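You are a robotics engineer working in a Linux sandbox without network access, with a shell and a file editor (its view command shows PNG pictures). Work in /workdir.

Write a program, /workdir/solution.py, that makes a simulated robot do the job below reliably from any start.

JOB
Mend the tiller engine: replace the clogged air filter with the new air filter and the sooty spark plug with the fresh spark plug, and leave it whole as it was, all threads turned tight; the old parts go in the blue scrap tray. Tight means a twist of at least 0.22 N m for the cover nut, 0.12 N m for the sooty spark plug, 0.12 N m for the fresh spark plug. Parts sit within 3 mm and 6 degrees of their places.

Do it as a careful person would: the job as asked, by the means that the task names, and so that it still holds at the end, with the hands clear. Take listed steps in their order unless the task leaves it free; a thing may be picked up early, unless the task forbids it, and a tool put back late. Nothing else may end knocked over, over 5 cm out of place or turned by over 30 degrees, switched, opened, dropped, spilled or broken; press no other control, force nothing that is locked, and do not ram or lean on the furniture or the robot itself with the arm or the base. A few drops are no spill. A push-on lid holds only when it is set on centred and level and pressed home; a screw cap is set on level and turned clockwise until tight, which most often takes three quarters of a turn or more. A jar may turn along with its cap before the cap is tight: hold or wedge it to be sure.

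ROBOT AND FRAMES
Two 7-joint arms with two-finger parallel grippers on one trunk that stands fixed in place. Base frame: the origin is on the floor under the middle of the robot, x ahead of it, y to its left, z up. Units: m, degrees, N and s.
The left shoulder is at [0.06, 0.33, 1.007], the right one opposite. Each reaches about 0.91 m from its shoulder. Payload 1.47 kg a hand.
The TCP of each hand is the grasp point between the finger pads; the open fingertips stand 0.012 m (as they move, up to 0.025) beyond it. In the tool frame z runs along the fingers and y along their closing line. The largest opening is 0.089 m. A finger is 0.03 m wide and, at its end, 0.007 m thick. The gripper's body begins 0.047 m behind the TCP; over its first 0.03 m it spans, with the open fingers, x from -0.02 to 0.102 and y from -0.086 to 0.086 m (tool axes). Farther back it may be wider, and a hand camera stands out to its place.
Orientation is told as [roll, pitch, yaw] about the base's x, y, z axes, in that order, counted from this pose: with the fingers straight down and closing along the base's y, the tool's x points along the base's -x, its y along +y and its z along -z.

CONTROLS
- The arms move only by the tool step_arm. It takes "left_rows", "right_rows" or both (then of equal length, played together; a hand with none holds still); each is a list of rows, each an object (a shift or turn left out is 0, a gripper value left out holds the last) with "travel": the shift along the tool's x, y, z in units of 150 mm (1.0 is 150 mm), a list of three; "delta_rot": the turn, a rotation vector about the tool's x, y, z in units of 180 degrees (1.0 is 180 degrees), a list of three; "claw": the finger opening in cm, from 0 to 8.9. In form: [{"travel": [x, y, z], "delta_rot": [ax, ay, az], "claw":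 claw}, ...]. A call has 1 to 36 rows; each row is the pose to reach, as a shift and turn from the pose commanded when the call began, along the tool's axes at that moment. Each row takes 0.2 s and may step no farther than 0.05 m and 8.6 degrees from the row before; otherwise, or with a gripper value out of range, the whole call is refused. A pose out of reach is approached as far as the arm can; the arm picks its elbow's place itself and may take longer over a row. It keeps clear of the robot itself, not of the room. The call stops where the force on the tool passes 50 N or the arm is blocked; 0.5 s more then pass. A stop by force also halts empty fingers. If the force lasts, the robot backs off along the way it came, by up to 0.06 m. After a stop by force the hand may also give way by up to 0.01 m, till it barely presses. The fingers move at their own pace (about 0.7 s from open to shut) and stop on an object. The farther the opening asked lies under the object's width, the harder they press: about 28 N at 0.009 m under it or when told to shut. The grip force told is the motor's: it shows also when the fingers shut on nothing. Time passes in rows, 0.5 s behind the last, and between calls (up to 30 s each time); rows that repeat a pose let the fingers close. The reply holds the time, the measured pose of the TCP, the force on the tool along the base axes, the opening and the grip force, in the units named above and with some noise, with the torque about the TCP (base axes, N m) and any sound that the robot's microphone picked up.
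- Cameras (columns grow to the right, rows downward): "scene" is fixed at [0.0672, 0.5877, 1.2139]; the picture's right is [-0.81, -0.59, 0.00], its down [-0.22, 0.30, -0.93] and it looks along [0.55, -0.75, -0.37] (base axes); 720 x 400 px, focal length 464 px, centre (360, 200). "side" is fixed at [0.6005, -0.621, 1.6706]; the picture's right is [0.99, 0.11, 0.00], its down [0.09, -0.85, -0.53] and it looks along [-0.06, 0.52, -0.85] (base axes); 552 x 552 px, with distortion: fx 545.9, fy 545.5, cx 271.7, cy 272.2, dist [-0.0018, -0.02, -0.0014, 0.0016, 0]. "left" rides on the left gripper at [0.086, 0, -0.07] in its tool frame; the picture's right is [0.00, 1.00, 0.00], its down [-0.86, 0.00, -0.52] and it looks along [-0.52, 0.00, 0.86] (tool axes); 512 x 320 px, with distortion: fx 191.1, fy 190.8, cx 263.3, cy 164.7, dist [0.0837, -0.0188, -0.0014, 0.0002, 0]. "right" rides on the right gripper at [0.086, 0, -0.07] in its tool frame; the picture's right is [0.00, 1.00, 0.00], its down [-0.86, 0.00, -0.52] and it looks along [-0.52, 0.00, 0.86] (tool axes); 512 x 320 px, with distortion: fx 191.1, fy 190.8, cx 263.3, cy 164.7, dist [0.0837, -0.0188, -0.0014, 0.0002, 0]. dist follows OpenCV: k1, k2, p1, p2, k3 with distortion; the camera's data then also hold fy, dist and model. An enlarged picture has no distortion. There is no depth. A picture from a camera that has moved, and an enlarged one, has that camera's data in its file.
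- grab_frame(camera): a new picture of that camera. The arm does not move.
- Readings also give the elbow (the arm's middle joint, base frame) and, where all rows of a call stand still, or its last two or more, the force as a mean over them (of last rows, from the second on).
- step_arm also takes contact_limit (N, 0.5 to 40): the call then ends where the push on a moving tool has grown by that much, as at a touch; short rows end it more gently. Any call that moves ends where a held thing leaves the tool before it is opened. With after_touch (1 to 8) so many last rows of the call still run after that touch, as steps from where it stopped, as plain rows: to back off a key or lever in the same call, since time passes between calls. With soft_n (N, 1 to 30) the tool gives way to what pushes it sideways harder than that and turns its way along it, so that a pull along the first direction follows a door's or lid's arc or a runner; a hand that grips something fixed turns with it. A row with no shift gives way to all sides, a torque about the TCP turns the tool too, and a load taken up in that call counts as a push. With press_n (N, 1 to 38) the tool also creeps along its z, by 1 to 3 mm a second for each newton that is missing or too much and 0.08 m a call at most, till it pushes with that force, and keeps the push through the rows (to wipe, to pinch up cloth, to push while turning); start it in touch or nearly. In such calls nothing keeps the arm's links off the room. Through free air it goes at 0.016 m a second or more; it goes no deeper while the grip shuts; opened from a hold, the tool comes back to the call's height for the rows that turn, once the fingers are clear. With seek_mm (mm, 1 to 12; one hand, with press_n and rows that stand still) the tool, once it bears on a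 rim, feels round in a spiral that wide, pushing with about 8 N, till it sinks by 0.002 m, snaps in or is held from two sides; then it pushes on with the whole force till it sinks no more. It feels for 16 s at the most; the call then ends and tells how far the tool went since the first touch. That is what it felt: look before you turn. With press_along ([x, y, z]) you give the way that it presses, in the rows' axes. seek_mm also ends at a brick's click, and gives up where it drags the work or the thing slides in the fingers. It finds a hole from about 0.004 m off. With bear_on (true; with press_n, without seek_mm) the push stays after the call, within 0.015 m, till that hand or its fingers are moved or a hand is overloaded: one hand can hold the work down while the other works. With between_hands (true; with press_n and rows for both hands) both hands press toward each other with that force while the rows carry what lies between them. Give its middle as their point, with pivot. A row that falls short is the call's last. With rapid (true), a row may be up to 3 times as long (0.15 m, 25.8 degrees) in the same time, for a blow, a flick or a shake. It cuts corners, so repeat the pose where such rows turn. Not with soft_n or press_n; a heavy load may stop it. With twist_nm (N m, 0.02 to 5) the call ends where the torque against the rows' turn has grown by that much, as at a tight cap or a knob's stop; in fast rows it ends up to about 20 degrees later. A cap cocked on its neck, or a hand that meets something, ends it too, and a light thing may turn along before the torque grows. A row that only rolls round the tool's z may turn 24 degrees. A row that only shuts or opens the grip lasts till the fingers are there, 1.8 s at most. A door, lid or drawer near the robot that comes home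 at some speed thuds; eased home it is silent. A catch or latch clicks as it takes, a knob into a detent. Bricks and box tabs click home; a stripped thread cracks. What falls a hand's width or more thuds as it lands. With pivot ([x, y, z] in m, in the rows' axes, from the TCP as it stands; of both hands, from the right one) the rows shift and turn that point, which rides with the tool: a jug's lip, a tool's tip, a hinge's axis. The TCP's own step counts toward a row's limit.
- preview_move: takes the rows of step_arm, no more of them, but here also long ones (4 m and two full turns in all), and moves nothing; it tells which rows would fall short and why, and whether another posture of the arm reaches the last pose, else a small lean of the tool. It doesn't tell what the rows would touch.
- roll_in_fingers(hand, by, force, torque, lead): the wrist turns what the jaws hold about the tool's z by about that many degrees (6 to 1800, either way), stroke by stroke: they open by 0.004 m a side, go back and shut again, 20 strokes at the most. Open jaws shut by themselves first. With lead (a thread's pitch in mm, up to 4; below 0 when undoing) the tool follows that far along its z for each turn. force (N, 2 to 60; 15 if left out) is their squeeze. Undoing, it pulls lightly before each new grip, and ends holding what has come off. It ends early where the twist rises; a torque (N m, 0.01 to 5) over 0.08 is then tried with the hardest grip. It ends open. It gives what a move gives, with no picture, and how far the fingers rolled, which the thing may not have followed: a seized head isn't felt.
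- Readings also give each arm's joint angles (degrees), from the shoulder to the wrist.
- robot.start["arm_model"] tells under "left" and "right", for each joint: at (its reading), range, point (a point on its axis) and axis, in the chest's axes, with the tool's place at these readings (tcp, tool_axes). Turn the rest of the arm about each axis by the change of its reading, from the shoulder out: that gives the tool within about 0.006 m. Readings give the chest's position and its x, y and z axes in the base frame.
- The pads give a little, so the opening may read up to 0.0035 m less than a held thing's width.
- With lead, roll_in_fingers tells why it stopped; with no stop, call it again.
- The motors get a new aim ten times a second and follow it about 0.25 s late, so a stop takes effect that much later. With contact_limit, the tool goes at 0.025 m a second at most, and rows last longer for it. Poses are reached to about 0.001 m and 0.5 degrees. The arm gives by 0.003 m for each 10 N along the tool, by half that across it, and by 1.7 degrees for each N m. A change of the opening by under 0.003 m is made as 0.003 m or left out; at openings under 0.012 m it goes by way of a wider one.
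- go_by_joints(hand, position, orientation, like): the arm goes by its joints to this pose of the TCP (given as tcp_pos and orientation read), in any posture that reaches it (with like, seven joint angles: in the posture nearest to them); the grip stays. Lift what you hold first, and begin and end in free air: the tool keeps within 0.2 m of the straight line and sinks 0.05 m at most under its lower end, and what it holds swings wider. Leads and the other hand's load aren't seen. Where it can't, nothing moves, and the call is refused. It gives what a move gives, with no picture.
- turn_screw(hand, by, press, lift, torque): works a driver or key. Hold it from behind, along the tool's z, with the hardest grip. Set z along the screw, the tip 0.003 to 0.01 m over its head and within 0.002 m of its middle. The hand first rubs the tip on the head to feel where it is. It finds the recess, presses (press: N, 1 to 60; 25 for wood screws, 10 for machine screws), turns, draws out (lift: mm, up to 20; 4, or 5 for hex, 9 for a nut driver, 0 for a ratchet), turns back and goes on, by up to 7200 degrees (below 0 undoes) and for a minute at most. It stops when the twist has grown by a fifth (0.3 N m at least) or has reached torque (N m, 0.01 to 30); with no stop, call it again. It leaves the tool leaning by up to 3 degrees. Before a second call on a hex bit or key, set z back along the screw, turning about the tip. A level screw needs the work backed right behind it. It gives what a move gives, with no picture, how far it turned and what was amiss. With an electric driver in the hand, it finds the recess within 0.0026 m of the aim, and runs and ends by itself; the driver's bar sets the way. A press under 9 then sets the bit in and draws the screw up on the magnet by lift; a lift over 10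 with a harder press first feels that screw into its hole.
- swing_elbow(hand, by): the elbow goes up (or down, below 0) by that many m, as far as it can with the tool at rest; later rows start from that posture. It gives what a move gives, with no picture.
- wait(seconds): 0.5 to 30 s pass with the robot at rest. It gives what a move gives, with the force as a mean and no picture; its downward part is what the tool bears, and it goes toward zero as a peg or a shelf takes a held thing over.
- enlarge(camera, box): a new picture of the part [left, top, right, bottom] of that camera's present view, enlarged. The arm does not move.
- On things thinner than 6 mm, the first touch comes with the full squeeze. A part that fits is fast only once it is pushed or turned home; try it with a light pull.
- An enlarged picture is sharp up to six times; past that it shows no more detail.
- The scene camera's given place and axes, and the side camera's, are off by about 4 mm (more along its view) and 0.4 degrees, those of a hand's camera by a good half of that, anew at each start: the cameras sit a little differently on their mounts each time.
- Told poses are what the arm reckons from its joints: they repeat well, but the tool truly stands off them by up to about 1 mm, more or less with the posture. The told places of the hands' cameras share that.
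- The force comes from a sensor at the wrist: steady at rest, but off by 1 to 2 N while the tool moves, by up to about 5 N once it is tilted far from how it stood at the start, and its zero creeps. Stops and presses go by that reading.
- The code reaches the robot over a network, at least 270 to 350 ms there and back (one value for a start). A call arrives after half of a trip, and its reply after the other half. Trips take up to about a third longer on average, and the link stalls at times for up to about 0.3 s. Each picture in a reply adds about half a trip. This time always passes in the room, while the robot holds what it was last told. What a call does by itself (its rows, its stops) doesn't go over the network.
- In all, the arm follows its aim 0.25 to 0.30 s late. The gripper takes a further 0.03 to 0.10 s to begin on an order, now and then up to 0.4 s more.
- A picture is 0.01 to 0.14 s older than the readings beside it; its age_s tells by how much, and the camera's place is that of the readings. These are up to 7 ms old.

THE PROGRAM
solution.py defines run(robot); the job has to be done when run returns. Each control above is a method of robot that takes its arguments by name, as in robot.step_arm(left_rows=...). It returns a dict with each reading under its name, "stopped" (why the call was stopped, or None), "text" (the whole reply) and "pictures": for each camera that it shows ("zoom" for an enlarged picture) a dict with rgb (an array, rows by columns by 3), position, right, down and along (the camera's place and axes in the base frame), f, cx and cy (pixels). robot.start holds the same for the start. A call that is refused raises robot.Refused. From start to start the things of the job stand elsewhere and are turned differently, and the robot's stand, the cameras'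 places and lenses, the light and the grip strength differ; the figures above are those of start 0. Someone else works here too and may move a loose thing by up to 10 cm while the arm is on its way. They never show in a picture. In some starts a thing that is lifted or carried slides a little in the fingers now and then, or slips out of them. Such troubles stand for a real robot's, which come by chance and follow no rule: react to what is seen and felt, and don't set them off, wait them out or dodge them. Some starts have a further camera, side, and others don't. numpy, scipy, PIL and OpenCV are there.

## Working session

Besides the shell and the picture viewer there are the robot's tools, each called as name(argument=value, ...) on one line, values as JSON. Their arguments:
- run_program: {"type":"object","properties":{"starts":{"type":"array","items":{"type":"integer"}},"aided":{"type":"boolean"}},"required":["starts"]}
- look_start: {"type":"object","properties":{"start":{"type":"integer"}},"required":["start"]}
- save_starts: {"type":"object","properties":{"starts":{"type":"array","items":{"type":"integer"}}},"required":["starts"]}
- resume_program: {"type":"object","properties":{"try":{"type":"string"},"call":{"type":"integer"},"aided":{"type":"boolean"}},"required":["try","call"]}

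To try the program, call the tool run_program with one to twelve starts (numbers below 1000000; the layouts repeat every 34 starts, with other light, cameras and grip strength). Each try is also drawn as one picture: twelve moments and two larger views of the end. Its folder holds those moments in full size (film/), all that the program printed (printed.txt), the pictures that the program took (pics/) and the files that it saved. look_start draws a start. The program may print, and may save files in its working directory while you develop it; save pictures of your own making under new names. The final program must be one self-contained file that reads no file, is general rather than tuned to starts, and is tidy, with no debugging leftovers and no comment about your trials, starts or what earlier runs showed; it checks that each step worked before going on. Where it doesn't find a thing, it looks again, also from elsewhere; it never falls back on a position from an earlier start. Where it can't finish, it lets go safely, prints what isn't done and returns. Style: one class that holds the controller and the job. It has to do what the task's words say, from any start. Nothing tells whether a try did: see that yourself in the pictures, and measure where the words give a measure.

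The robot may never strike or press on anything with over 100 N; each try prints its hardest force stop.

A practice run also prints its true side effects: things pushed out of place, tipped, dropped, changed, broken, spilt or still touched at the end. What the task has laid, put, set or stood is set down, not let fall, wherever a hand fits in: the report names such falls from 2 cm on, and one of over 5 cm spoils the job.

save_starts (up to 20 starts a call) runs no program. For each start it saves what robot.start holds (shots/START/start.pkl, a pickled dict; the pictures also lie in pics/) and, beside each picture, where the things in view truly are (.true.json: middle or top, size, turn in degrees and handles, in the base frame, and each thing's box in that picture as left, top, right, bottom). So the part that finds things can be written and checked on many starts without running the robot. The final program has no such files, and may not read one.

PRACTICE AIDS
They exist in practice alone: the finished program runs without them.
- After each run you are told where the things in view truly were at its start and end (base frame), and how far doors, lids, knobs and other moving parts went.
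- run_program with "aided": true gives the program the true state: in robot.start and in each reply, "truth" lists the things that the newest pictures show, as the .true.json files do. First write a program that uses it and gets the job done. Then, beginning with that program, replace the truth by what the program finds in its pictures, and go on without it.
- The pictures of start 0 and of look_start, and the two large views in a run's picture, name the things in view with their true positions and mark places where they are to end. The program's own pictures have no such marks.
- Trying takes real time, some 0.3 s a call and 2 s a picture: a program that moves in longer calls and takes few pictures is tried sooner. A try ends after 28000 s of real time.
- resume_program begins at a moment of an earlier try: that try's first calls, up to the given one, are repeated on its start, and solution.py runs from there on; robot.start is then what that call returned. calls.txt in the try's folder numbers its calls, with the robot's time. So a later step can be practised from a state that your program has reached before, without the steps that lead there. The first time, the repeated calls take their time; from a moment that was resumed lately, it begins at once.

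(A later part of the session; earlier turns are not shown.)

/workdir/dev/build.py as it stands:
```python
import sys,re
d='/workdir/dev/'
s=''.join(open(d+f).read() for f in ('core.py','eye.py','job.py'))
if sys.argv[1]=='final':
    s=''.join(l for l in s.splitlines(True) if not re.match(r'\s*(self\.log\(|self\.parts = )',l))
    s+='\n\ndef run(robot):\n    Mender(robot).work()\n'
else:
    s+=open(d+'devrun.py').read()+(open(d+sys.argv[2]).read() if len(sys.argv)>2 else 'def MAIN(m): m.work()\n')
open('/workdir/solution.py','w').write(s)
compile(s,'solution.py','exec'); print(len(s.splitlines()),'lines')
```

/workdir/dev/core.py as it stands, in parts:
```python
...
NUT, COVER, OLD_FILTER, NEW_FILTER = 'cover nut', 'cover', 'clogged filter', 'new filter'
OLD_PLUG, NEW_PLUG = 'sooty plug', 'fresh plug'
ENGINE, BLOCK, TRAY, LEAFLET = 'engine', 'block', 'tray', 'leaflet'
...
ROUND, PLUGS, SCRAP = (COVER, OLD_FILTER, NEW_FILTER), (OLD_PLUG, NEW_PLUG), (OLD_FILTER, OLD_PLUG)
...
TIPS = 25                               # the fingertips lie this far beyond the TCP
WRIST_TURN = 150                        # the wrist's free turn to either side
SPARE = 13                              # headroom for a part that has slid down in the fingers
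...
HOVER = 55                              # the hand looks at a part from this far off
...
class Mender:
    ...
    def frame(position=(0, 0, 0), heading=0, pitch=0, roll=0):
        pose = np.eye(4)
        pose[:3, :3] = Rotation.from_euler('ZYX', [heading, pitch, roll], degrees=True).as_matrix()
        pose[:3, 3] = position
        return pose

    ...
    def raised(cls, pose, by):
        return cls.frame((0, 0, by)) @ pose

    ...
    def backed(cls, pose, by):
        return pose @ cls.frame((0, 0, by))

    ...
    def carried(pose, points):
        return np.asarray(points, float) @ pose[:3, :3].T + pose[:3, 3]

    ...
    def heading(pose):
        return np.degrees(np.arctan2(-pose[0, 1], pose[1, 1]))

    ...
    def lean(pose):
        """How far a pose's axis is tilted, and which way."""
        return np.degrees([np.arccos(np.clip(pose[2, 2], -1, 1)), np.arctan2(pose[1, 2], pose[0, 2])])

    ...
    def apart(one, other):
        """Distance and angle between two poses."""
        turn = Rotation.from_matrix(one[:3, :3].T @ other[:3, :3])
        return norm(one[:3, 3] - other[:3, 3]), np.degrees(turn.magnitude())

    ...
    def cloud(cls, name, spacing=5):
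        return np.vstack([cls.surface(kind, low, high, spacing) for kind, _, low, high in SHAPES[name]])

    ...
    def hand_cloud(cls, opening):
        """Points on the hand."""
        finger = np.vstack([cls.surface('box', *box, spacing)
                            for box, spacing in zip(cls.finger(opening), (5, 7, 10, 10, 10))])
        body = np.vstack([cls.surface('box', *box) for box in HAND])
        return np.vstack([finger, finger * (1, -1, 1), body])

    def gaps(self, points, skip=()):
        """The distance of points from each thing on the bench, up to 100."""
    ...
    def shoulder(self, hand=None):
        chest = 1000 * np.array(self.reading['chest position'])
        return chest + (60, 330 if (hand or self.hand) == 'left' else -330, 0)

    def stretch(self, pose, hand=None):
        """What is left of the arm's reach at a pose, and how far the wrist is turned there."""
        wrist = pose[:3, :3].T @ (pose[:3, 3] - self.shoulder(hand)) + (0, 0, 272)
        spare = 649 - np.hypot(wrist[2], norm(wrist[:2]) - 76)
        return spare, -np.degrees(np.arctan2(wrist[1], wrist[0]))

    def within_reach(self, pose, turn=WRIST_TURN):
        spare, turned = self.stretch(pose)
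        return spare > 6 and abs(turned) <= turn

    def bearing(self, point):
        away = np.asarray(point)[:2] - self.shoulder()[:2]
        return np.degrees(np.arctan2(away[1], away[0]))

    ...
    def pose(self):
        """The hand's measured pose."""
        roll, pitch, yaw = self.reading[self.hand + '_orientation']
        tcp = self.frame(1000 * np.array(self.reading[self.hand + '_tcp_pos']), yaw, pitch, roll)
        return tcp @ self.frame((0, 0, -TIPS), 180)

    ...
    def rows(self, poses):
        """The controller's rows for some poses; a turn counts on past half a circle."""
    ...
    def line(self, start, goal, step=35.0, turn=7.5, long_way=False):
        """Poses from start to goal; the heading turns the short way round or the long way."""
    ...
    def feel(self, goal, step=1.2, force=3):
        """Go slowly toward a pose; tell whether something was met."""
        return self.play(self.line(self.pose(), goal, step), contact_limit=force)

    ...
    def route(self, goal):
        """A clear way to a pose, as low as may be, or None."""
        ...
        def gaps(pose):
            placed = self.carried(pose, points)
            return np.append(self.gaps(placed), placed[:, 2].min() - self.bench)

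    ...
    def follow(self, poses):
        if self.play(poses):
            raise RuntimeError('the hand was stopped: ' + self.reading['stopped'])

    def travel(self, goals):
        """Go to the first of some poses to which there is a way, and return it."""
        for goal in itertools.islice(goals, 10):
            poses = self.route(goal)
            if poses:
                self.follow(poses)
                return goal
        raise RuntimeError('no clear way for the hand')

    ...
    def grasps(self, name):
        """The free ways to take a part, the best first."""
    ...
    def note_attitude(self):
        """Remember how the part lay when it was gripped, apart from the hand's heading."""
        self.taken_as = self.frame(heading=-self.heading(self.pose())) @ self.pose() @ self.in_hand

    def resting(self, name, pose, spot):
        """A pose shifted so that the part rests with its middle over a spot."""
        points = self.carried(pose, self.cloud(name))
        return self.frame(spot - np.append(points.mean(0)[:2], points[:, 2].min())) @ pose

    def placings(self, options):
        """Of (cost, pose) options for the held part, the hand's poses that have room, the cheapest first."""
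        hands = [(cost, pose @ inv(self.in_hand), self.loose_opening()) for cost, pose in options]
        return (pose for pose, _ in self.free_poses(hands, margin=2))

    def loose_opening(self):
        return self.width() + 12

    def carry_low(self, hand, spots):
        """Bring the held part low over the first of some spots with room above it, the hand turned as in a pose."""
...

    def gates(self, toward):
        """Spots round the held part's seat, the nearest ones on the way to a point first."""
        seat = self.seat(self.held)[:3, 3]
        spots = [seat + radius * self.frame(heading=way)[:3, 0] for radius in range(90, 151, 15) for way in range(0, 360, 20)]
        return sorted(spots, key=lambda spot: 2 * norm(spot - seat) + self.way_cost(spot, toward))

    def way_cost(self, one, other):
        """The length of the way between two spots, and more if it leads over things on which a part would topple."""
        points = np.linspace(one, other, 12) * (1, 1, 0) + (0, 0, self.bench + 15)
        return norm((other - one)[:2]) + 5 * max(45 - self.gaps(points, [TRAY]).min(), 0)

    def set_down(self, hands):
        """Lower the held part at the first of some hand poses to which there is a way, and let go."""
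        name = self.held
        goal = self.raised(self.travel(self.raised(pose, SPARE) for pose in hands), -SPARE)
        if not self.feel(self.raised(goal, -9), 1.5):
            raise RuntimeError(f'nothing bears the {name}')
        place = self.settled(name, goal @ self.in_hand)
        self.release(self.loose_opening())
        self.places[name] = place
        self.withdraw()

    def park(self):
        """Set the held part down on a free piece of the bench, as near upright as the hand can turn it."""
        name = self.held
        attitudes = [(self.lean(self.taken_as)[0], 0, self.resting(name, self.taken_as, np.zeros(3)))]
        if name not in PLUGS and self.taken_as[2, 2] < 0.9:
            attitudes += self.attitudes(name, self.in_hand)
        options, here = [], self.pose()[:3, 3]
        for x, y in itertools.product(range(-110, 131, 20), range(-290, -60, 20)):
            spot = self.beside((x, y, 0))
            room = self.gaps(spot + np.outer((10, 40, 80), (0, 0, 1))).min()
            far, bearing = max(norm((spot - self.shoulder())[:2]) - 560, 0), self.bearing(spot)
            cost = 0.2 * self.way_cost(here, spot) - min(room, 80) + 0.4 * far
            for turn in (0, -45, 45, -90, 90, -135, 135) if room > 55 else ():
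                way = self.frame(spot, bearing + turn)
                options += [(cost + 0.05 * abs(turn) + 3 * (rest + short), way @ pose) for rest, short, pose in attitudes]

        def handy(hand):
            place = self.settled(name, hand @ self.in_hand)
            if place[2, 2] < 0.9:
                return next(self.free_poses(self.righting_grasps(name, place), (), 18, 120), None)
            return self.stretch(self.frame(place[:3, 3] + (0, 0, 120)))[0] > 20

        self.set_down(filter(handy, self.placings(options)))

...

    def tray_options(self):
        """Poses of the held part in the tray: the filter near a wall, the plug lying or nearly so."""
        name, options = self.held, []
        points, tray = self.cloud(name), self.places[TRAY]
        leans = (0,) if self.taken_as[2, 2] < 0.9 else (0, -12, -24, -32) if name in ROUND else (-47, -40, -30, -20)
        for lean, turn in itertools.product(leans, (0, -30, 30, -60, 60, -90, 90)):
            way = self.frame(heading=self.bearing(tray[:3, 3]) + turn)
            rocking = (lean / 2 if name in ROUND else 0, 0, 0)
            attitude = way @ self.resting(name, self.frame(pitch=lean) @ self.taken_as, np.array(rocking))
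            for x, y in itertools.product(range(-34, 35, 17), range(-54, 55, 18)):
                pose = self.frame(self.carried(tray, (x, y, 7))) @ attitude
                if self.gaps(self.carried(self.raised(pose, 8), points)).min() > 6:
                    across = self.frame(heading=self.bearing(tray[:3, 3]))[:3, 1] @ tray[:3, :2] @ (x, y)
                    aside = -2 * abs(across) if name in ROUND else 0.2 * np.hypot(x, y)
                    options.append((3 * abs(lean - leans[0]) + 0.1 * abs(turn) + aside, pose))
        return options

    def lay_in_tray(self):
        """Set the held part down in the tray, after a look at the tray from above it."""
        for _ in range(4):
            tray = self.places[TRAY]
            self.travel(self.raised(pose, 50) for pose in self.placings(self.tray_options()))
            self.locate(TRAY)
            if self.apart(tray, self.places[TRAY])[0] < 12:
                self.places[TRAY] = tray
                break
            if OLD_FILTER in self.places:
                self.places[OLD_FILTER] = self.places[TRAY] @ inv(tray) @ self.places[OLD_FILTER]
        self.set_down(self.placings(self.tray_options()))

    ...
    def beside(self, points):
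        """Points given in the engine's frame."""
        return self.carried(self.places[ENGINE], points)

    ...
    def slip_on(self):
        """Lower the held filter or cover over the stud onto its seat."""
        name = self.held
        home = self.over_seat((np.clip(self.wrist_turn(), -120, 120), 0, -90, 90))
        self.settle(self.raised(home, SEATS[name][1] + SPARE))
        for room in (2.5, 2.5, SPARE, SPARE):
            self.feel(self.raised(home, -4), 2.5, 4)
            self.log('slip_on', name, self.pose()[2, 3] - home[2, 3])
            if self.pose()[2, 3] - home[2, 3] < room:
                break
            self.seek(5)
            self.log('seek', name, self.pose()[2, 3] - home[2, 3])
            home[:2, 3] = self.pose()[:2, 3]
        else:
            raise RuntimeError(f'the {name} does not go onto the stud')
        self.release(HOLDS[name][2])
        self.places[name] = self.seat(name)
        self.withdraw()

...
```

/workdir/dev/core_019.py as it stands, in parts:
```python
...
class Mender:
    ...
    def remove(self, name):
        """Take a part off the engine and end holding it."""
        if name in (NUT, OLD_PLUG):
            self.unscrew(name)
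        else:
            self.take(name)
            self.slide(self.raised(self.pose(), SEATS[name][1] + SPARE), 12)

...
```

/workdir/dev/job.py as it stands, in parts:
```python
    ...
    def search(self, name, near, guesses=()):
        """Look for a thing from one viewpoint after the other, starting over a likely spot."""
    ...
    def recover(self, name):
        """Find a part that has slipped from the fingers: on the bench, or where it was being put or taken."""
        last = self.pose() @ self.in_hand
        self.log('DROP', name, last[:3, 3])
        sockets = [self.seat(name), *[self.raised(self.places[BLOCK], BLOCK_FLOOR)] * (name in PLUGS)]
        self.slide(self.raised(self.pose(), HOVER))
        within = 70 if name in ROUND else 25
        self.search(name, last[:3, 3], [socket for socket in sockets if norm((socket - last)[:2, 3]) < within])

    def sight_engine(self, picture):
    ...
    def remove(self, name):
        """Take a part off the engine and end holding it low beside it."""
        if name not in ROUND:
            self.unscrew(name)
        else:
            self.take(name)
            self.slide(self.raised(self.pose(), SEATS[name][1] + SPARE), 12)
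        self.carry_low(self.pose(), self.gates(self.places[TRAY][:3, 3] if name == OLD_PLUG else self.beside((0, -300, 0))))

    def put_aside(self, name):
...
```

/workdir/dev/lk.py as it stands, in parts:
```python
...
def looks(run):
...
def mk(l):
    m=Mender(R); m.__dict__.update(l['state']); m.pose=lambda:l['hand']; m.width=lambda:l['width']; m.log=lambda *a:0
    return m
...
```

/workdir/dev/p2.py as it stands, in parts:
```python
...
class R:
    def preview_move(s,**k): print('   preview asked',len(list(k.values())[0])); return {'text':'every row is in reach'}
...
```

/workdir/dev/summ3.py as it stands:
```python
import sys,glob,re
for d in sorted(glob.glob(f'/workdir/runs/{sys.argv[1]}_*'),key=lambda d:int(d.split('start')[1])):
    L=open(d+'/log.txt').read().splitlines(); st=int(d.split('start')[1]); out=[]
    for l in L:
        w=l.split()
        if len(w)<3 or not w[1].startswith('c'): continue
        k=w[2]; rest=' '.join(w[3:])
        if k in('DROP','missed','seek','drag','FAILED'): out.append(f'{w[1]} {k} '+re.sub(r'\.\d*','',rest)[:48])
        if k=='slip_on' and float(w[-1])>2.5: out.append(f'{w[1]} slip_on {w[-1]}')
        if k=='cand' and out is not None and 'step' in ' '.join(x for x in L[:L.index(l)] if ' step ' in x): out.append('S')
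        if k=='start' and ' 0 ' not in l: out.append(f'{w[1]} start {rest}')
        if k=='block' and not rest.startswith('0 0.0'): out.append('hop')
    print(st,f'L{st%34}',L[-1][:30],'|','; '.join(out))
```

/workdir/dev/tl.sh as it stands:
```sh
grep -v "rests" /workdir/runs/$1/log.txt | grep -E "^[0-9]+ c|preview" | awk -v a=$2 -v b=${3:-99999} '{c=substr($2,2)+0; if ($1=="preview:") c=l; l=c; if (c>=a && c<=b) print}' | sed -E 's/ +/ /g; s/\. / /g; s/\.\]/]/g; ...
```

run_program(starts=[36,39,55,41,42,43,44,49,50,51,52,54], aided=true)

```text
start 36: the program ran to its end; ended at 938 s after 516 calls; force stops 0; side effects: te plug old was dropped, not set down; picture: runs/030_start36/film.png
truly, at the start (base frame, m): new air filter middle [0.735, -0.227, 0.764], turned 100.0 degrees; air cleaner cover middle [0.6, -0.132, 0.865], turned -90.0 degrees; fresh spark plug middle [0.706, -0.149, 0.749], turned -75.0 degrees; cover nut middle [0.6, -0.132, 0.909], turned -90.0 degrees; sooty spark plug middle [0.6, -0.012, 0.895], turned -90.0 degrees; blue scrap tray top [0.61, 0.22, 0.744], turned -90.0 degrees
truly, at the end (base frame, m): new air filter middle [0.6, -0.132, 0.856], turned -50.0 degrees; air cleaner cover middle [0.6, -0.133, 0.865], turned 148.0 degrees; fresh spark plug middle [0.709, -0.148, 0.749], turned -103.0 degrees; cover nut middle [0.6, -0.132, 0.909], turned 72.0 degrees; clogged air filter middle [0.642, 0.166, 0.768], turned -10.0 degrees; sooty spark plug middle [0.523, 0.177, 0.749], turned 12.0 degrees; blue scrap tray top [0.61, 0.22, 0.744], turned -90.0 degrees
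Stopped: no way to take the sooty plug.
Not done: scrap the sooty plug.
Not done: fit the fresh plug.

start 39: the program ran to its end; ended at 465 s after 262 calls; force stops 0; side effects: te filter old was dropped, not set down; picture: runs/030_start39/film.png
truly, at the start (base frame, m): new air filter middle [0.569, -0.28, 0.764], turned -43.0 degrees; air cleaner cover middle [0.7, -0.232, 0.865], turned -90.0 degrees; fresh spark plug middle [0.711, -0.316, 0.749], turned -14.0 degrees; cover nut middle [0.7, -0.232, 0.909], turned -90.0 degrees; sooty spark plug middle [0.7, -0.112, 0.895], turned -90.0 degrees; blue scrap tray top [0.71, 0.12, 0.744], turned -90.0 degrees
truly, at the end (base frame, m): new air filter middle [0.569, -0.28, 0.764], turned -43.0 degrees; air cleaner cover middle [0.677, -0.482, 0.773], turned -105.0 degrees; fresh spark plug middle [0.711, -0.316, 0.749], turned -14.0 degrees; cover nut middle [0.642, -0.303, 0.747], turned 55.0 degrees; clogged air filter middle [0.699, -0.231, 0.856], turned -65.0 degrees; sooty spark plug middle [0.7, -0.112, 0.895], turned -90.0 degrees; blue scrap tray top [0.71, 0.12, 0.744], turned -90.0 degrees
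Stopped: the clogged filter is nowhere to be seen.
Not done: scrap the clogged filter.
Not done: fit the new filter.
Not done: fit the cover.
Not done: fit the cover nut.
Not done: scrap the sooty plug.
Not done: fit the fresh plug.

start 55: the program ran to its end; ended at 336 s after 199 calls; force stops 0; side effects: te filter old is still touched; picture: runs/030_start55/film.png
truly, at the start (base frame, m): new air filter middle [0.757, -0.249, 0.764], turned 121.0 degrees; air cleaner cover middle [0.6, -0.132, 0.865], turned -90.0 degrees; fresh spark plug middle [0.486, -0.098, 0.749], turned -7.0 degrees; cover nut middle [0.6, -0.132, 0.909], turned -90.0 degrees; sooty spark plug middle [0.6, -0.012, 0.895], turned -90.0 degrees; blue scrap tray top [0.61, 0.22, 0.744], turned -90.0 degrees
truly, at the end (base frame, m): new air filter middle [0.757, -0.249, 0.764], turned 121.0 degrees; air cleaner cover middle [0.664, -0.261, 0.777], turned -75.0 degrees; fresh spark plug middle [0.486, -0.098, 0.749], turned -7.0 degrees; cover nut middle [0.615, -0.339, 0.75], turned -138.0 degrees; clogged air filter middle [0.617, -0.209, 0.768], turned -50.0 degrees; sooty spark plug middle [0.6, -0.012, 0.895], turned -90.0 degrees; blue scrap tray top [0.61, 0.22, 0.744], turned -90.0 degrees; leaflet middle [0.976, -0.122, 0.873], turned -77.0 degrees; scrap tray middle [0.61, 0.22, 0.755], turned -90.0 degrees
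Stopped: no clear way for the hand.
Not done: scrap the clogged filter.
Not done: fit the new filter.
Not done: fit the cover.
Not done: fit the cover nut.
Not done: scrap the sooty plug.
Not done: fit the fresh plug.
The hand is not clear: no clear way for the hand.

start 41: the program ran to its end; ended at 450 s after 239 calls; force stops 0; side effects: te cover on the floor; picture: runs/030_start41/film.png
truly, at the start (base frame, m): new air filter middle [0.646, -0.163, 0.764], turned 65.0 degrees; air cleaner cover middle [0.6, -0.032, 0.865], turned -90.0 degrees; fresh spark plug middle [0.682, -0.086, 0.749], turned -62.0 degrees; cover nut middle [0.6, -0.032, 0.909], turned -90.0 degrees; sooty spark plug middle [0.6, 0.088, 0.895], turned -90.0 degrees; blue scrap tray top [0.61, 0.32, 0.744], turned -90.0 degrees
truly, at the end (base frame, m): new air filter middle [0.646, -0.163, 0.764], turned 65.0 degrees; air cleaner cover middle [0.585, -0.403, 0.037], turned 68.0 degrees; fresh spark plug middle [0.682, -0.086, 0.749], turned -62.0 degrees; cover nut middle [0.612, -0.261, 0.75], turned 157.0 degrees; clogged air filter middle [0.6, -0.032, 0.856], turned -90.0 degrees; sooty spark plug middle [0.6, 0.088, 0.895], turned -90.0 degrees; blue scrap tray top [0.61, 0.32, 0.744], turned -90.0 degrees
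Stopped: the cover is nowhere to be seen.
Not done: put aside the cover.
Not done: scrap the clogged filter.
Not done: fit the new filter.
Not done: fit the cover.
Not done: fit the cover nut.
Not done: scrap the sooty plug.
Not done: fit the fresh plug.

start 42: the program ran to its end; ended at 660 s after 351 calls; force stops 0; side effects: none; picture: runs/030_start42/film.png
truly, at the start (base frame, m): new air filter middle [0.766, -0.09, 0.764], turned -17.0 degrees; air cleaner cover middle [0.6, -0.032, 0.865], turned -90.0 degrees; fresh spark plug middle [0.478, -0.197, 0.749], turned -136.0 degrees; cover nut middle [0.6, -0.032, 0.909], turned -90.0 degrees; sooty spark plug middle [0.6, 0.088, 0.895], turned -90.0 degrees; blue scrap tray top [0.61, 0.32, 0.744], turned -90.0 degrees
truly, at the end (base frame, m): new air filter middle [0.601, -0.032, 0.856], turned 13.0 degrees; air cleaner cover middle [0.599, -0.033, 0.866], turned -61.0 degrees; fresh spark plug middle [0.478, -0.197, 0.749], turned -136.0 degrees; cover nut middle [0.641, -0.03, 0.754], turned -125.0 degrees; clogged air filter middle [0.645, 0.26, 0.768], turned -109.0 degrees; sooty spark plug middle [0.6, 0.088, 0.895], turned -90.0 degrees; blue scrap tray top [0.61, 0.32, 0.744], turned -90.0 degrees
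Stopped: no way to take the cover nut.
Not done: fit the cover nut.
Not done: scrap the sooty plug.
Not done: fit the fresh plug.

start 43: the program ran to its end; ended at 406 s after 238 calls; force stops 0; side effects: te filter old on the floor; te filter old was dropped, not set down; picture: runs/030_start43/film.png
truly, at the start (base frame, m): new air filter middle [0.657, -0.174, 0.764], turned -148.0 degrees; air cleaner cover middle [0.6, -0.032, 0.865], turned -90.0 degrees; fresh spark plug middle [0.447, -0.149, 0.749], turned -110.0 degrees; cover nut middle [0.6, -0.032, 0.909], turned -90.0 degrees; sooty spark plug middle [0.6, 0.088, 0.895], turned -90.0 degrees; blue scrap tray top [0.61, 0.32, 0.744], turned -90.0 degrees
truly, at the end (base frame, m): new air filter middle [0.671, -0.183, 0.764], turned -151.0 degrees; air cleaner cover middle [0.609, -0.148, 0.778], turned 156.0 degrees; fresh spark plug middle [0.447, -0.149, 0.749], turned -110.0 degrees; cover nut middle [0.64, -0.159, 0.748], turned 54.0 degrees; sooty spark plug middle [0.6, 0.088, 0.895], turned -90.0 degrees; blue scrap tray top [0.61, 0.32, 0.744], turned -90.0 degrees
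Stopped: the clogged filter is nowhere to be seen.
Not done: scrap the clogged filter.
Not done: fit the new filter.
Not done: fit the cover.
Not done: fit the cover nut.
Not done: scrap the sooty plug.
Not done: fit the fresh plug.

start 44: the program ran to its end; ended at 360 s after 204 calls; force stops 0; side effects: none; picture: runs/030_start44/film.png
truly, at the start (base frame, m): new air filter middle [0.638, -0.231, 0.764], turned -66.0 degrees; air cleaner cover middle [0.6, -0.132, 0.865], turned -90.0 degrees; fresh spark plug middle [0.472, -0.241, 0.749], turned -20.0 degrees; cover nut middle [0.6, -0.132, 0.909], turned -90.0 degrees; sooty spark plug middle [0.6, -0.012, 0.895], turned -90.0 degrees; blue scrap tray top [0.61, 0.22, 0.744], turned -90.0 degrees
truly, at the end (base frame, m): new air filter middle [0.638, -0.231, 0.764], turned -66.0 degrees; air cleaner cover middle [0.716, -0.173, 0.773], turned -77.0 degrees; fresh spark plug middle [0.472, -0.241, 0.749], turned -20.0 degrees; cover nut middle [0.709, -0.235, 0.75], turned -24.0 degrees; clogged air filter middle [0.513, -0.388, 0.767], turned -97.0 degrees; sooty spark plug middle [0.6, -0.012, 0.895], turned -90.0 degrees; blue scrap tray top [0.61, 0.22, 0.744], turned -90.0 degrees
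Stopped: no clear way for the hand.
Not done: scrap the clogged filter.
Not done: fit the new filter.
Not done: fit the cover.
Not done: fit the cover nut.
Not done: scrap the sooty plug.
Not done: fit the fresh plug.

start 49: the program ran to its end; ended at 393 s after 236 calls; force stops 0; side effects: te filter old on the floor; te filter old was dropped, not set down; picture: runs/030_start49/film.png
truly, at the start (base frame, m): new air filter middle [0.733, -0.224, 0.764], turned -171.0 degrees; air cleaner cover middle [0.6, -0.132, 0.865], turned -90.0 degrees; fresh spark plug middle [0.699, -0.31, 0.749], turned -160.0 degrees; cover nut middle [0.6, -0.132, 0.909], turned -90.0 degrees; sooty spark plug middle [0.6, -0.012, 0.895], turned -90.0 degrees; blue scrap tray top [0.61, 0.22, 0.744], turned -90.0 degrees
truly, at the end (base frame, m): new air filter middle [0.736, -0.225, 0.764], turned -172.0 degrees; air cleaner cover middle [0.671, -0.217, 0.777], turned -11.0 degrees; fresh spark plug middle [0.699, -0.31, 0.749], turned -160.0 degrees; cover nut middle [0.624, -0.264, 0.75], turned -23.0 degrees; sooty spark plug middle [0.6, -0.012, 0.895], turned -90.0 degrees; blue scrap tray top [0.61, 0.22, 0.744], turned -90.0 degrees
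Stopped: the clogged filter is nowhere to be seen.
Not done: scrap the clogged filter.
Not done: fit the new filter.
Not done: fit the cover.
Not done: fit the cover nut.
Not done: scrap the sooty plug.
Not done: fit the fresh plug.

start 50: the program ran to its end; ended at 478 s after 276 calls; force stops 0; side effects: none; picture: runs/030_start50/film.png
truly, at the start (base frame, m): new air filter middle [0.621, -0.276, 0.764], turned 94.0 degrees; air cleaner cover middle [0.6, -0.032, 0.865], turned -90.0 degrees; fresh spark plug middle [0.468, -0.1, 0.749], turned 18.0 degrees; cover nut middle [0.6, -0.032, 0.909], turned -90.0 degrees; sooty spark plug middle [0.6, 0.088, 0.895], turned -90.0 degrees; blue scrap tray top [0.61, 0.32, 0.744], turned -90.0 degrees
truly, at the end (base frame, m): new air filter middle [0.595, -0.281, 0.764], turned -38.0 degrees; air cleaner cover middle [0.704, -0.192, 0.773], turned 2.0 degrees; fresh spark plug middle [0.468, -0.1, 0.749], turned 18.0 degrees; cover nut middle [0.625, -0.184, 0.747], turned 21.0 degrees; clogged air filter middle [0.621, 0.262, 0.768], turned -105.0 degrees; sooty spark plug middle [0.6, 0.088, 0.895], turned -90.0 degrees; blue scrap tray top [0.61, 0.32, 0.744], turned -90.0 degrees
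Stopped: no clear way for the hand.
Not done: fit the new filter.
Not done: fit the cover.
Not done: fit the cover nut.
Not done: scrap the sooty plug.
Not done: fit the fresh plug.

start 51: the program ran to its end; ended at 592 s after 328 calls; force stops 0; side effects: te filter on the floor; picture: runs/030_start51/film.png
truly, at the start (base frame, m): new air filter middle [0.462, -0.052, 0.764], turned 173.0 degrees; air cleaner cover middle [0.6, -0.082, 0.865], turned -90.0 degrees; fresh spark plug middle [0.699, -0.204, 0.749], turned -95.0 degrees; cover nut middle [0.6, -0.082, 0.909], turned -90.0 degrees; sooty spark plug middle [0.6, 0.038, 0.895], turned -90.0 degrees; blue scrap tray top [0.61, 0.27, 0.744], turned -90.0 degrees
truly, at the end (base frame, m): new air filter middle [-1.742, 1.224, 0.028], turned 154.0 degrees; air cleaner cover middle [0.613, -0.311, 0.773], turned -118.0 degrees; fresh spark plug middle [0.699, -0.204, 0.749], turned -95.0 degrees; cover nut middle [0.613, -0.157, 0.75], turned -16.0 degrees; clogged air filter middle [0.575, 0.32, 0.768], turned -70.0 degrees; sooty spark plug middle [0.6, 0.038, 0.895], turned -90.0 degrees; blue scrap tray top [0.61, 0.27, 0.744], turned -90.0 degrees
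Stopped: the new filter is nowhere to be seen.
Not done: fit the new filter.
Not done: fit the cover.
Not done: fit the cover nut.
Not done: scrap the sooty plug.
Not done: fit the fresh plug.

start 52: the program ran to its end; ended at 311 s after 184 calls; force stops 0; side effects: te filter old was dropped, not set down; picture: runs/030_start52/film.png
truly, at the start (base frame, m): new air filter middle [0.486, -0.061, 0.764], turned -45.0 degrees; air cleaner cover middle [0.6, -0.032, 0.865], turned -90.0 degrees; fresh spark plug middle [0.679, -0.264, 0.749], turned -65.0 degrees; cover nut middle [0.6, -0.032, 0.909], turned -90.0 degrees; sooty spark plug middle [0.6, 0.088, 0.895], turned -90.0 degrees; blue scrap tray top [0.61, 0.32, 0.744], turned -90.0 degrees
truly, at the end (base frame, m): new air filter middle [0.486, -0.061, 0.764], turned -45.0 degrees; air cleaner cover middle [0.604, -0.122, 0.773], turned -91.0 degrees; fresh spark plug middle [0.679, -0.264, 0.749], turned -65.0 degrees; cover nut middle [0.651, -0.161, 0.75], turned -168.0 degrees; clogged air filter middle [1.0, -0.413, 0.764], turned 170.0 degrees; sooty spark plug middle [0.6, 0.088, 0.895], turned -90.0 degrees; blue scrap tray top [0.61, 0.32, 0.744], turned -90.0 degrees
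Stopped: no way to take the clogged filter.
Not done: scrap the clogged filter.
Not done: fit the new filter.
Not done: fit the cover.
Not done: fit the cover nut.
Not done: scrap the sooty plug.
Not done: fit the fresh plug.

start 54: the program ran to its end; ended at 465 s after 229 calls; force stops 0; side effects: te cover on the floor; picture: runs/030_start54/film.png
truly, at the start (base frame, m): new air filter middle [0.569, -0.447, 0.764], turned -48.0 degrees; air cleaner cover middle [0.6, -0.182, 0.865], turned -90.0 degrees; fresh spark plug middle [0.687, -0.382, 0.749], turned 164.0 degrees; cover nut middle [0.6, -0.182, 0.909], turned -90.0 degrees; sooty spark plug middle [0.6, -0.062, 0.895], turned -90.0 degrees; blue scrap tray top [0.61, 0.17, 0.744], turned -90.0 degrees
truly, at the end (base frame, m): new air filter middle [0.567, -0.452, 0.764], turned -47.0 degrees; air cleaner cover middle [0.499, -0.645, 0.037], turned -59.0 degrees; fresh spark plug middle [0.687, -0.382, 0.749], turned 164.0 degrees; cover nut middle [0.636, -0.317, 0.747], turned 137.0 degrees; clogged air filter middle [0.6, -0.182, 0.856], turned -90.0 degrees; sooty spark plug middle [0.6, -0.062, 0.895], turned -90.0 degrees; blue scrap tray top [0.61, 0.17, 0.744], turned -90.0 degrees
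Stopped: the cover is nowhere to be seen.
Not done: put aside the cover.
Not done: scrap the clogged filter.
Not done: fit the new filter.
Not done: fit the cover.
Not done: fit the cover nut.
Not done: scrap the sooty plug.
Not done: fit the fresh plug.
```

```bash
cd /workdir; python dev/summ3.py 030 | sed 's/DROP //g; s/; S/ S/g' | cut -c1-420
```

```text
36 L2 938 c516 END | c142 cover nut [ 617 -283 804] S; c160 cover [ 590 -267 804 ] S; c178 clogged filter [ 582 -235 911 ] S; c219 new filter [ 601 -132 945 ] S S; c304 cover [ 648 -333 778 ] S; c330 slip_on 3.4; c331 seek cover 2; c332 slip_on 2.9; c333 seek cover 2; c350 cover nut [ 618 -273 829 ] S; c506 sooty plug [508 63 872 ] S; c514 FAILED no way to take the sooty plug "solutionpy", line
39 L5 465 c262 END | c149 cover nut [ 754 -335 844 ] S; c163 cover [ 699 -232 918 ] S; c198 clogged filter [ 743 -291 909 ] S S S S S S S S S S S S; c260 FAILED the clogged filter is nowhere to be seen o(s, st
41 L7 450 c239 END | c151 cover nut [ 612 -262 754] S; c169 cover [ 554 -111 781 ] S S S S S S S S S S S S; c237 FAILED the cover is nowhere to be seen try: do(s, step,
42 L8 660 c351 END | c139 cover nut [ 613 -262 779] S; c159 cover [ 641 -151 762 ] S; c177 clogged filter [657 -59 943 ] S; c221 new filter [ 713 -200 751] S; c238 new filter [ 691 -109 779 ] S; c274 missed cover True 60 [-0 0 -0 ] S; c298 cover [ 651 -122 943 ] S; c335 cover nut [599 -31 919 ] S S S; c349 FAILED no way to take the cover nut le "solutionpy", li
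43 L9 406 c238 END | c137 cover nut [ 579 -150 813] S; c153 cover [ 584 -120 813 ] S; c174 clogged filter [ 686 -111 943 ] S S S S S S S S S S S S; c236 FAILED the clogged filter is nowhere to be seen o(s, st
44 L10 360 c204 END | c144 cover nut [ 704 -248 805] S; c160 cover [ 699 -166 813 ] S; c180 clogged filter [ 556 -252 805 ] S; c197 FAILED no clear way for the hand e)
49 L15 393 c236 END | c142 cover nut [ 623 -264 780] S; c159 cover [ 601 -304 779 ] S; c176 clogged filter [ 582 -235 912 ] S S S S S S S S S S S S; c234 FAILED the clogged filter is nowhere to be seen o(s, st
50 L16 478 c276 END | c142 cover nut [ 579 -150 779] S; c157 cover [ 583 -119 779 ] S; c170 clogged filter [600 -31 897 ] S; c217 new filter [ 581 -135 876 ] S; c269 FAILED no clear way for the hand File "solutionpy", lin
51 L17 592 c328 END | c135 cover nut [ 624 -214 907] S; c151 cover [599 -81 919] S; c191 clogged filter [ 555 -159 830 ] S; c232 missed new filter True 72 [ 0 0 -0 ] S; c254 new filter [600 -81 944 ] S S S S S S S S S S S S; c326 FAILED the new filter is nowhere to be seen y: do(s, st
52 L18 311 c184 END | c142 cover nut [ 651 -161 753] S; c159 cover [ 616 -120 781 ] S; c176 clogged filter [ 705 -118 945 ] S; c182 FAILED no way to take the clogged filter utionpy", line
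54 L20 465 c229 END | c132 cover nut [ 651 -290 779] S; c150 cover [ 615 -270 911 ] S S S S S S S S S S S S; c227 FAILED the cover is nowhere to be seen try: do(s, step,
55 L21 336 c199 END | c141 cover nut [ 613 -353 759] S; c161 cover [ 650 -242 753 ] S; c184 clogged filter [ 562 -230 828 ] S; c199 FAILED no clear way for the hand e)
```

```bash
cd /workdir; echo == 44; sh dev/tl.sh 030_start44 178 999 12; echo == 55; sh dev/tl.sh 030_start55 182 999 12;  echo == 50; sh dev/tl.sh 030_start50 217 999 24; for s in 44 55 50; do grep -A16 FAILED runs/030_start$s/log.txt | grep -oE "in [a-z_]+$" | tr '\n' ' '; echo; done
```

```text
== 44
c179 low clogged filter [-125 -70 0] 26
c180 DROP clogged filter [ 556.17 -252.16 805.4 ]
c184 cand clogged filter [2.22, 0.73, 0.47, 0.45]
c185 see clogged filter 2.18 at [ 597 -333 768] h [ 90 -53] shift 1.6 err [ 1.7 -1.5] yaw -143.0 tilt 90
c189 see clogged filter 2.18 at [ 598 -334 768] h [ 90 -53] shift 1.0 err [ 0.8 -1.3] yaw -143.0 tilt 90
c195 shut 54.7
c196 low clogged filter [-125 230 0] 100
c197 FAILED no clear way for the hand e)
c204 END
== 55
c183 low clogged filter [-125 -70 0] 50
c184 DROP clogged filter [ 562.22 -230.06 828.6 ]
c188 cand clogged filter [1.68, 0.88, 0.44, 0.39]
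c189 see clogged filter 1.92 at [ 617 -209 767] h [90 40] shift 3.6 err [-0.1 0.1] yaw -49.0 tilt 90
c193 see clogged filter 1.67 at [ 617 -210 767] h [90 40] shift 0.7 err [0.2 0.8] yaw -49.0 tilt 90
c199 shut 48.0
c199 FAILED no clear way for the hand e)
c199 END
== 50
c217 DROP new filter [ 581.82 -135.24 876.9 ]
c221 cand new filter [1.99, 0.48, 0.38, 0.2]
c222 see new filter 1.88 at [ 573 -115 768] h [ 90 -114] shift 6.5 err [ 2.7 -1 ] yaw 156.0 tilt 90
c226 see new filter 0.92 at [ 573 -120 768] h [90 64] shift 4.8 err [3.4 3.7] yaw 156.0 tilt 90
c231 shut 55.6
c240 see new filter 1.6 at [ 593 -295 768] h [ 90 140] shift 24.6 err [ 1.9 -2.9] yaw 51.0 tilt 90
c244 see new filter 1.6 at [ 592 -296 768] h [ 90 143] shift 1.7 err [ 3.4 -2.1] yaw 51.0 tilt 90
c250 shut 55.2
c259 see new filter 1.67 at [ 592 -300 764] h 0 shift 1.9 err [ 2 -0.4] yaw -43.0 tilt 0
c263 shut 55.6
c264 low new filter [-16 -89 92] 0
 preview: right hand would fall short: row 3, 4, 5, 6, 7, 8, 9 (row 3: joint 6 at its end (1 is at the shoulder); short by 0.032 m and 0.0 degrees; an
 preview: right hand would fall short: row 3, 4, 5, 6, 7, 8, 9 (row 3: joint 6 at its end (1 is at the shoulder); short by 0.032 m and 0.0 degrees; an
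 preview: right hand would fall short: row 3, 4, 5, 6, 7, 8, 9, 10, 11, 12, 13, 14, 15, 16, 17, 18 (row 3: joint 6 at its end (1 is at the shoulder); 
 preview: right hand would fall short: row 3, 4, 5, 6, 7, 8, 9, 10, 11, 12, 13, 14, 15, 16, 17, 18, 19 (row 3: joint 6 at its end (1 is at the shoulde
c269 FAILED no clear way for the hand File "solution.py", line 1429, in do
c276 END
in do in do in scrap in lay_in_tray in travel 
in do in do in scrap in lay_in_tray in travel 
in do in do in fit in slip_on in over_seat in travel 
```

```bash
cd /workdir/dev; export OMP_NUM_THREADS=1; cat > t10.py <<'E'
from lk import *
import itertools
for run,c in (('030_start44',189),('030_start55',193)):
    l=[l for l in looks(run) if l['call']==c][0]; m=mk(l); m.reading={'chest position':[0,0,1.007]}
    name=l['name']; m.places[name]=l['pose']; g=m.backed(l['hand'],-HOVER); m.pose=lambda:g; m.width=lambda:55
    m.held=name; m.in_hand=inv(g)@m.places.pop(name); m.note_attitude()
    print(m.lean(g).round(), m.lean(m.taken_as).round(), m.in_hand.round(2)[:3])
    o=m.tray_options(); P=list(m.placings(o)); print(len(o),len(P))
    if o and not P:
        h=o[0][1]@inv(m.in_hand); pts=m.carried(h,m.hand_cloud(67)); print(m.stretch(h),m.gaps(pts).round(),pts[:,2].min())
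    print(m.places[TRAY][:3,3], m.heading(m.places[TRAY]))
E
python t10.py; cat > m_x.py <<'E'
def MAIN(m):
    h = 'right'
    def show(t): print(t, np.round(m.reading[h + '_joint angles']), m.reading[h + '_elbow'], m.pose()[:3, 3].round(), m.lean(m.pose()).round())
    m.claw = 0; show('now')
    up = m.line(m.pose(), m.raised(m.pose(), 170))
    print(m.robot.preview_move(**m.rows(up))['text'][:300])
    m.reading = m.robot.swing_elbow(hand=h, by=0.25); show('swung'); print(m.reading['text'][:200])
    print(m.robot.preview_move(**m.rows(up))['text'][:300])
E
python build.py dev m_x.py
```

```text
[  0. 153.] [90.  0.] [[-1.000e-02  0.000e+00  1.000e+00 -2.456e+01]
 [ 1.000e+00  0.000e+00  1.000e-02  2.300e-01]
 [-0.000e+00  1.000e+00 -0.000e+00  1.853e+01]]
185 0
(np.float64(-11.888753320159935), np.float64(1.1120351584833645)) [ 59. 100. 100.  15. 100. 100. 100. 100. 100.] 762.3725619597457
[607.62705777 217.24399006 740.20038077] -0.0
[ 15. -49.] [ 90. -90.] [[ 0.96  0.27 -0.   -7.61]
 [-0.    0.   -1.   24.03]
 [-0.27  0.96  0.   17.02]]
185 30
[612.30355593 219.22696378 739.50034269] -0.0
1445 lines
```

resume_program(try="030_start50", call=265)

```text
start 50: the program ran to its end; ended at 465 s after 3 calls; force stops 0; side effects: te filter is still touched; picture: runs/031_start50/film.png
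truly, at the start (base frame, m): new air filter middle [0.621, -0.276, 0.764], turned 94.0 degrees; air cleaner cover middle [0.6, -0.032, 0.865], turned -90.0 degrees; fresh spark plug middle [0.468, -0.1, 0.749], turned 18.0 degrees; cover nut middle [0.6, -0.032, 0.909], turned -90.0 degrees; sooty spark plug middle [0.6, 0.088, 0.895], turned -90.0 degrees; blue scrap tray top [0.61, 0.32, 0.744], turned -90.0 degrees
truly, at the end (base frame, m): new air filter middle [0.585, -0.121, 0.805], turned -17.0 degrees; air cleaner cover middle [0.704, -0.192, 0.773], turned 2.0 degrees; fresh spark plug middle [0.468, -0.1, 0.749], turned 18.0 degrees; cover nut middle [0.625, -0.184, 0.747], turned 21.0 degrees; sooty spark plug middle [0.6, 0.088, 0.895], turned -90.0 degrees; blue scrap tray top [0.61, 0.32, 0.744], turned -90.0 degrees; leaflet middle [0.845, 0.109, 0.873], turned -85.0 degrees; scrap tray middle [0.61, 0.32, 0.755], turned -90.0 degrees
now [   4.   75.   68.   44.  116.  -86. -161.] [0.3441, -0.26, 1.064] [ 583. -121.  804.] [  0. 142.]
right hand would fall short: row 2, 3, 4, 5 (row 2: joint 6 at its end (1 is at the shoulder); short by 0.009 m and 0.0 degrees; another posture of the arm reaches the last pose)
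swung [  12.   68.   37.   41.  146.  -79. -171.] [0.335, -0.2412, 1.08] [ 584. -122.  804.] [  0. 134.]
time_s: 464.6
left_tcp_pos: [0.3011, 0.4499, 1.1515]
left_orientation: [0.5, 0.1, -153.4]
left_wrist_force: [-0.4, 0.3, 0.2]
left_moment: [-0.05, -0.06, 0.0]
left_width: 0.0888
left_grasp_force: 0.0
l
right hand would fall short: row 2, 3, 4, 5 (row 2: joint 6 at its end (1 is at the shoulder); short by 0.008 m and 0.0 degrees; another posture of the arm reaches the last pose)
```

```bash
cd /workdir; echo == 42; sh dev/tl.sh 030_start42 262 290 10; echo == 51; sh dev/tl.sh 030_start51 222 250 10; echo == 36; sh dev/tl.sh 030_start36 304 340 12
```

```text
== 42
c263 see new filter 1.77 at [601 -32 856] h 91 shift 1.6 err [-0.4 -0.1] yaw 13.0 tilt 0
c263 step 4 cover
c267 see cover 1.7 at [ 619 -132 774] h 0 shift 2.3 err [-1.3 -1.1] yaw -92.0 tilt 0
c273 shut 0.0
c274 missed cover True 60.0 [-0.19 0.14 -0.5 ]
c279 see cover 0.32 at [ 669 -182 774] h 0 shift 70.5 err [ 12.2 -25.8] yaw -92.0 tilt 0
c282 cand cover [2.37, 1.12, 0.9, 0.67]
c283 see cover 0.3 at [ 677 -178 778] h [133 113] shift 73.5 err [ 4.2 -30.3] yaw -92.0 tilt 0
c284 see cover 2.2 at [ 679 -206 774] h 0 shift 1.8 err [ 1.9 -1.7] yaw -92.0 tilt 0
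c288 see cover 1.76 at [ 683 -207 774] h 0 shift 3.7 err [-1.7 -0.8] yaw -92.0 tilt 0
== 51
c225 see new filter 1.85 at [462 -51 764] h 0 shift 2.1 err [-0.4 -1.3] yaw 173.0 tilt 0
c231 shut 0.0
c232 missed new filter True 72.5 [ 0.15 0.64 -0.6 ]
c237 see new filter -0.01 at [552 -48 764] h 0 shift 89.8 err [-56.2 -85.4] yaw 170.0 tilt 0
c240 cand new filter [2.35, 0.41, 0.28, 0.21]
c241 see new filter -0.08 at [ 456 -128 764] h [180 -90] shift 77.9 err [39.6 -4.7] yaw 170.0 tilt 0
c242 see new filter 2.28 at [ 496 -132 764] h 0 shift 4.2 err [-0.2 -1.3] yaw 170.0 tilt 0
c246 see new filter 1.92 at [ 496 -132 764] h 0 shift 0.0 err [-0.2 -1.3] yaw 170.0 tilt 0
c250 shut 55.2
== 36
c304 DROP cover [ 648.84 -333.28 778.5 ]
c308 cand cover [2.67, 0.91, 0.53, 0.49]
c309 see cover 2.23 at [ 612 -370 773] h [180 -90] shift 2.9 err [ 0.5 -2.2] yaw 129.0 tilt 0
c313 see cover 2.09 at [ 615 -374 773] h 0 shift 5.0 err [-2.2 2 ] yaw 129.0 tilt 0
c317 see cover 2.39 at [ 613 -372 773] h 0 shift 3.0 err [0.2 0.2] yaw 129.0 tilt 0
c323 shut 43.6
c324 low cover [ 74 -131 92] 0
c330 slip_on cover 3.4
c331 seek cover 2.9
c332 slip_on cover 2.9
c333 seek cover 2.5
c334 slip_on cover 2.3
```

```bash
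cd /workdir/dev; export OMP_NUM_THREADS=1; cp core.py core_030.py; python - <<'E'
s=open('core.py').read()
def rep(a,b):
    global s
    assert s.count(a)==1,(s.count(a),a)
    s=s.replace(a,b)
rep("""    def within_reach(self, pose, turn=WRIST_TURN):
        spare, turned = self.stretch(pose)
        return spare > 6 and abs(turned) <= turn
""","""    def flips_wrist(self, pose):
        \"\"\"Whether the hand points along the forearm or beyond it, where the wrist may flip over.\"\"\"
        wrist = self.backed(pose, WRIST)[:3, 3]
        arm = wrist - self.shoulder()
        cosine = (FOREARM ** 2 + arm @ arm - UPPER_ARM ** 2) / (2 * FOREARM * norm(arm))
        forearm = np.arccos(min(cosine, 1)) - np.arcsin(arm[2] / norm(arm))
        inward, aside, up = self.frame(heading=-self.bearing(wrist))[:3, :3] @ pose[:3, 2]
        return abs(aside) < 0.45 and np.degrees(np.arctan2(up, -inward) - forearm) < 8

    def within_reach(self, pose, turn=WRIST_TURN):
        spare, turned = self.stretch(pose)
        return spare > 6 and abs(turned) <= turn and not self.flips_wrist(pose)
""")
rep("+ (0, 0, 272)\n        spare = 649 - np.hypot(","+ (0, 0, WRIST)\n        spare = UPPER_ARM + FOREARM - np.hypot(")
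rep("""WRIST_TURN = 150 ""","""UPPER_ARM, FOREARM = 298, 351
WRIST = 272                             # from the fingertips to the wrist
WRIST_TURN = 150 """)
rep("""        for goal in itertools.islice(goals, 10):
            poses = self.route(goal)
            if poses:
                self.follow(poses)
                return goal
        raise""","""        goals = list(itertools.islice(goals, 10))
        for hemmed_in in (False, True):
            if hemmed_in:
                self.feel(self.backed(self.pose(), HOVER), 4, 5)
            for goal in goals:
                poses = self.route(goal)
                if poses:
                    self.follow(poses)
                    return goal
        raise""")
rep("""        \"\"\"Go to the first of some poses to which there is a way, and return it.\"\"\"""","""        \"\"\"Go to the first of some poses to which there is a way, backing out first if need be; return it.\"\"\"""")
a=s.index("    def gates("); b=s.index("    def set_down(")
s=s[:a]+'''    def gates(self, toward):
        """Spots round the held part's seat: first those close by, on the way to a point and with bare bench below."""
        seat = np.append(self.seat(self.held)[:2, 3], self.bench)

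        def cost(step):
            cramped = max(62 - self.gaps([seat + step]).min(), 0)
            return 2 * norm(step) + 0.5 * self.way_cost(seat + step, toward) + 5 * cramped + max(-step[0], 0)

        steps = [radius * self.frame(heading=way)[:3, 0] for radius in range(90, 151, 12) for way in range(0, 360, 15)]
        return [seat + step for step in sorted(steps, key=cost)]

    def way_cost(self, one, other):
        """The length of the way between two spots, and more if it leads over things on which a part would topple."""
        points = np.linspace(one, other, 12) * (1, 1, 0) + (0, 0, self.bench + 15)
        return norm((other - one)[:2]) + 5 * max(45 - self.gaps(points).min(), 0)

'''+s[b:]
rep("cost = 0.2 * self.way_cost(here, spot) - min(room, 80) + 0.4 * far","cost = 0.1 * self.way_cost(here, spot) - room + 0.4 * far")
a=s.index("    def tray_options("); b=s.index("    def lay_in_tray(")
s=s[:a]+'''    def tray_options(self):
        """Poses of the held part in the tray: the filter near a wall, the plug lying or nearly so."""
        name, tray, options = self.held, self.places[TRAY], []
        points, load = self.cloud(name), self.carried(inv(self.in_hand), self.load(self.loose_opening()))
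        standing = self.taken_as[2, 2] > 0.9
        leans = (-47, -40, -30, -20) if standing and name in PLUGS else (0, -12, -24, -32)
        for lean, turn in itertools.product(leans, (0, -30, 30, -60, 60, -90, 90)):
            rocking = np.array((lean / 2 if standing and name in ROUND else 0, 0, 0))
            attitude = self.resting(name, self.frame(pitch=lean) @ self.taken_as, rocking)
            attitude = self.frame((0, 0, -self.carried(attitude, load)[:, 2].min()), self.bearing(tray[:3, 3]) + turn) @ attitude
            for x, y in itertools.product(range(-34, 35, 17), range(-54, 55, 18)):
                pose = self.frame(self.carried(tray, (x, y, 6))) @ attitude
                if self.gaps(self.carried(self.raised(pose, 6), points)).min() > 6:
                    across = self.frame(heading=self.bearing(tray[:3, 3]))[:3, 1] @ tray[:3, :2] @ (x, y)
                    aside = -2 * abs(across) if name in ROUND else 0.2 * np.hypot(x, y)
                    options.append((3 * abs(lean - leans[0]) + 0.1 * abs(turn) + aside, pose))
        return options

'''+s[b:]
rep("for room in (2.5, 2.5, SPARE, SPARE):","for room in (3.5, 3.5, SPARE, SPARE):")
open('core.py','w').write(s)

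s=open('job.py').read()
rep("""        self.carry_low(self.pose(), self.gates(self.places[TRAY][:3, 3] if name == OLD_PLUG else self.beside((0, -300, 0))))
""","""        if name != OLD_PLUG:
            self.carry_low(self.pose(), self.gates(self.beside((0, -220, 0))))
""")
rep("""end holding it low beside it.""","""end holding it.""")
rep("""        within = 70 if name in ROUND else 25
        self.search(name, last[:3, 3], [socket for socket in sockets if norm((socket - last)[:2, 3]) < within])
""","""        near = [socket for socket in sockets if name in ROUND or norm((socket - last)[:2, 3]) < 25]
        self.search(name, last[:3, 3], near)
""")
open('job.py','w').write(s)
E
python t10.py | grep -E "^[0-9]+ [0-9]+$"; cat > t11.py <<'E'
from lk import *
# first grasp of the lying plug with and without the wrist guard, over all logged looks
n=0
for d in sorted(glob.glob('/workdir/runs/024_*')):
    L=looks(os.path.basename(d)); ls=[l for l in L if l['name']==NEW_PLUG and l['pose'][2,2]<0.5 and l['score']>0.85]
    for l in ls[:1]+ls[-1:]:
        m=mk(l); m.reading={'chest position':[0,0,1.007]}; m.places[NEW_PLUG]=l['pose']
        for k in (NUT,COVER,NEW_FILTER): m.places[k]=m.seat(k)
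        a=next(m.grasps(NEW_PLUG),None); f=m.flips_wrist; m.flips_wrist=lambda p:False; b=next(m.grasps(NEW_PLUG),None); n+=1
        if a is None or b is None or max(m.apart(a[0],b[0]))>0.1: print(d[-7:],l['call'],[x and (x[0][:3,3].round(),m.lean(x[0]).round(),x[1]) for x in (a,b)])
print(n)
E
python t11.py
```

```text
688 191
560 177
24
```

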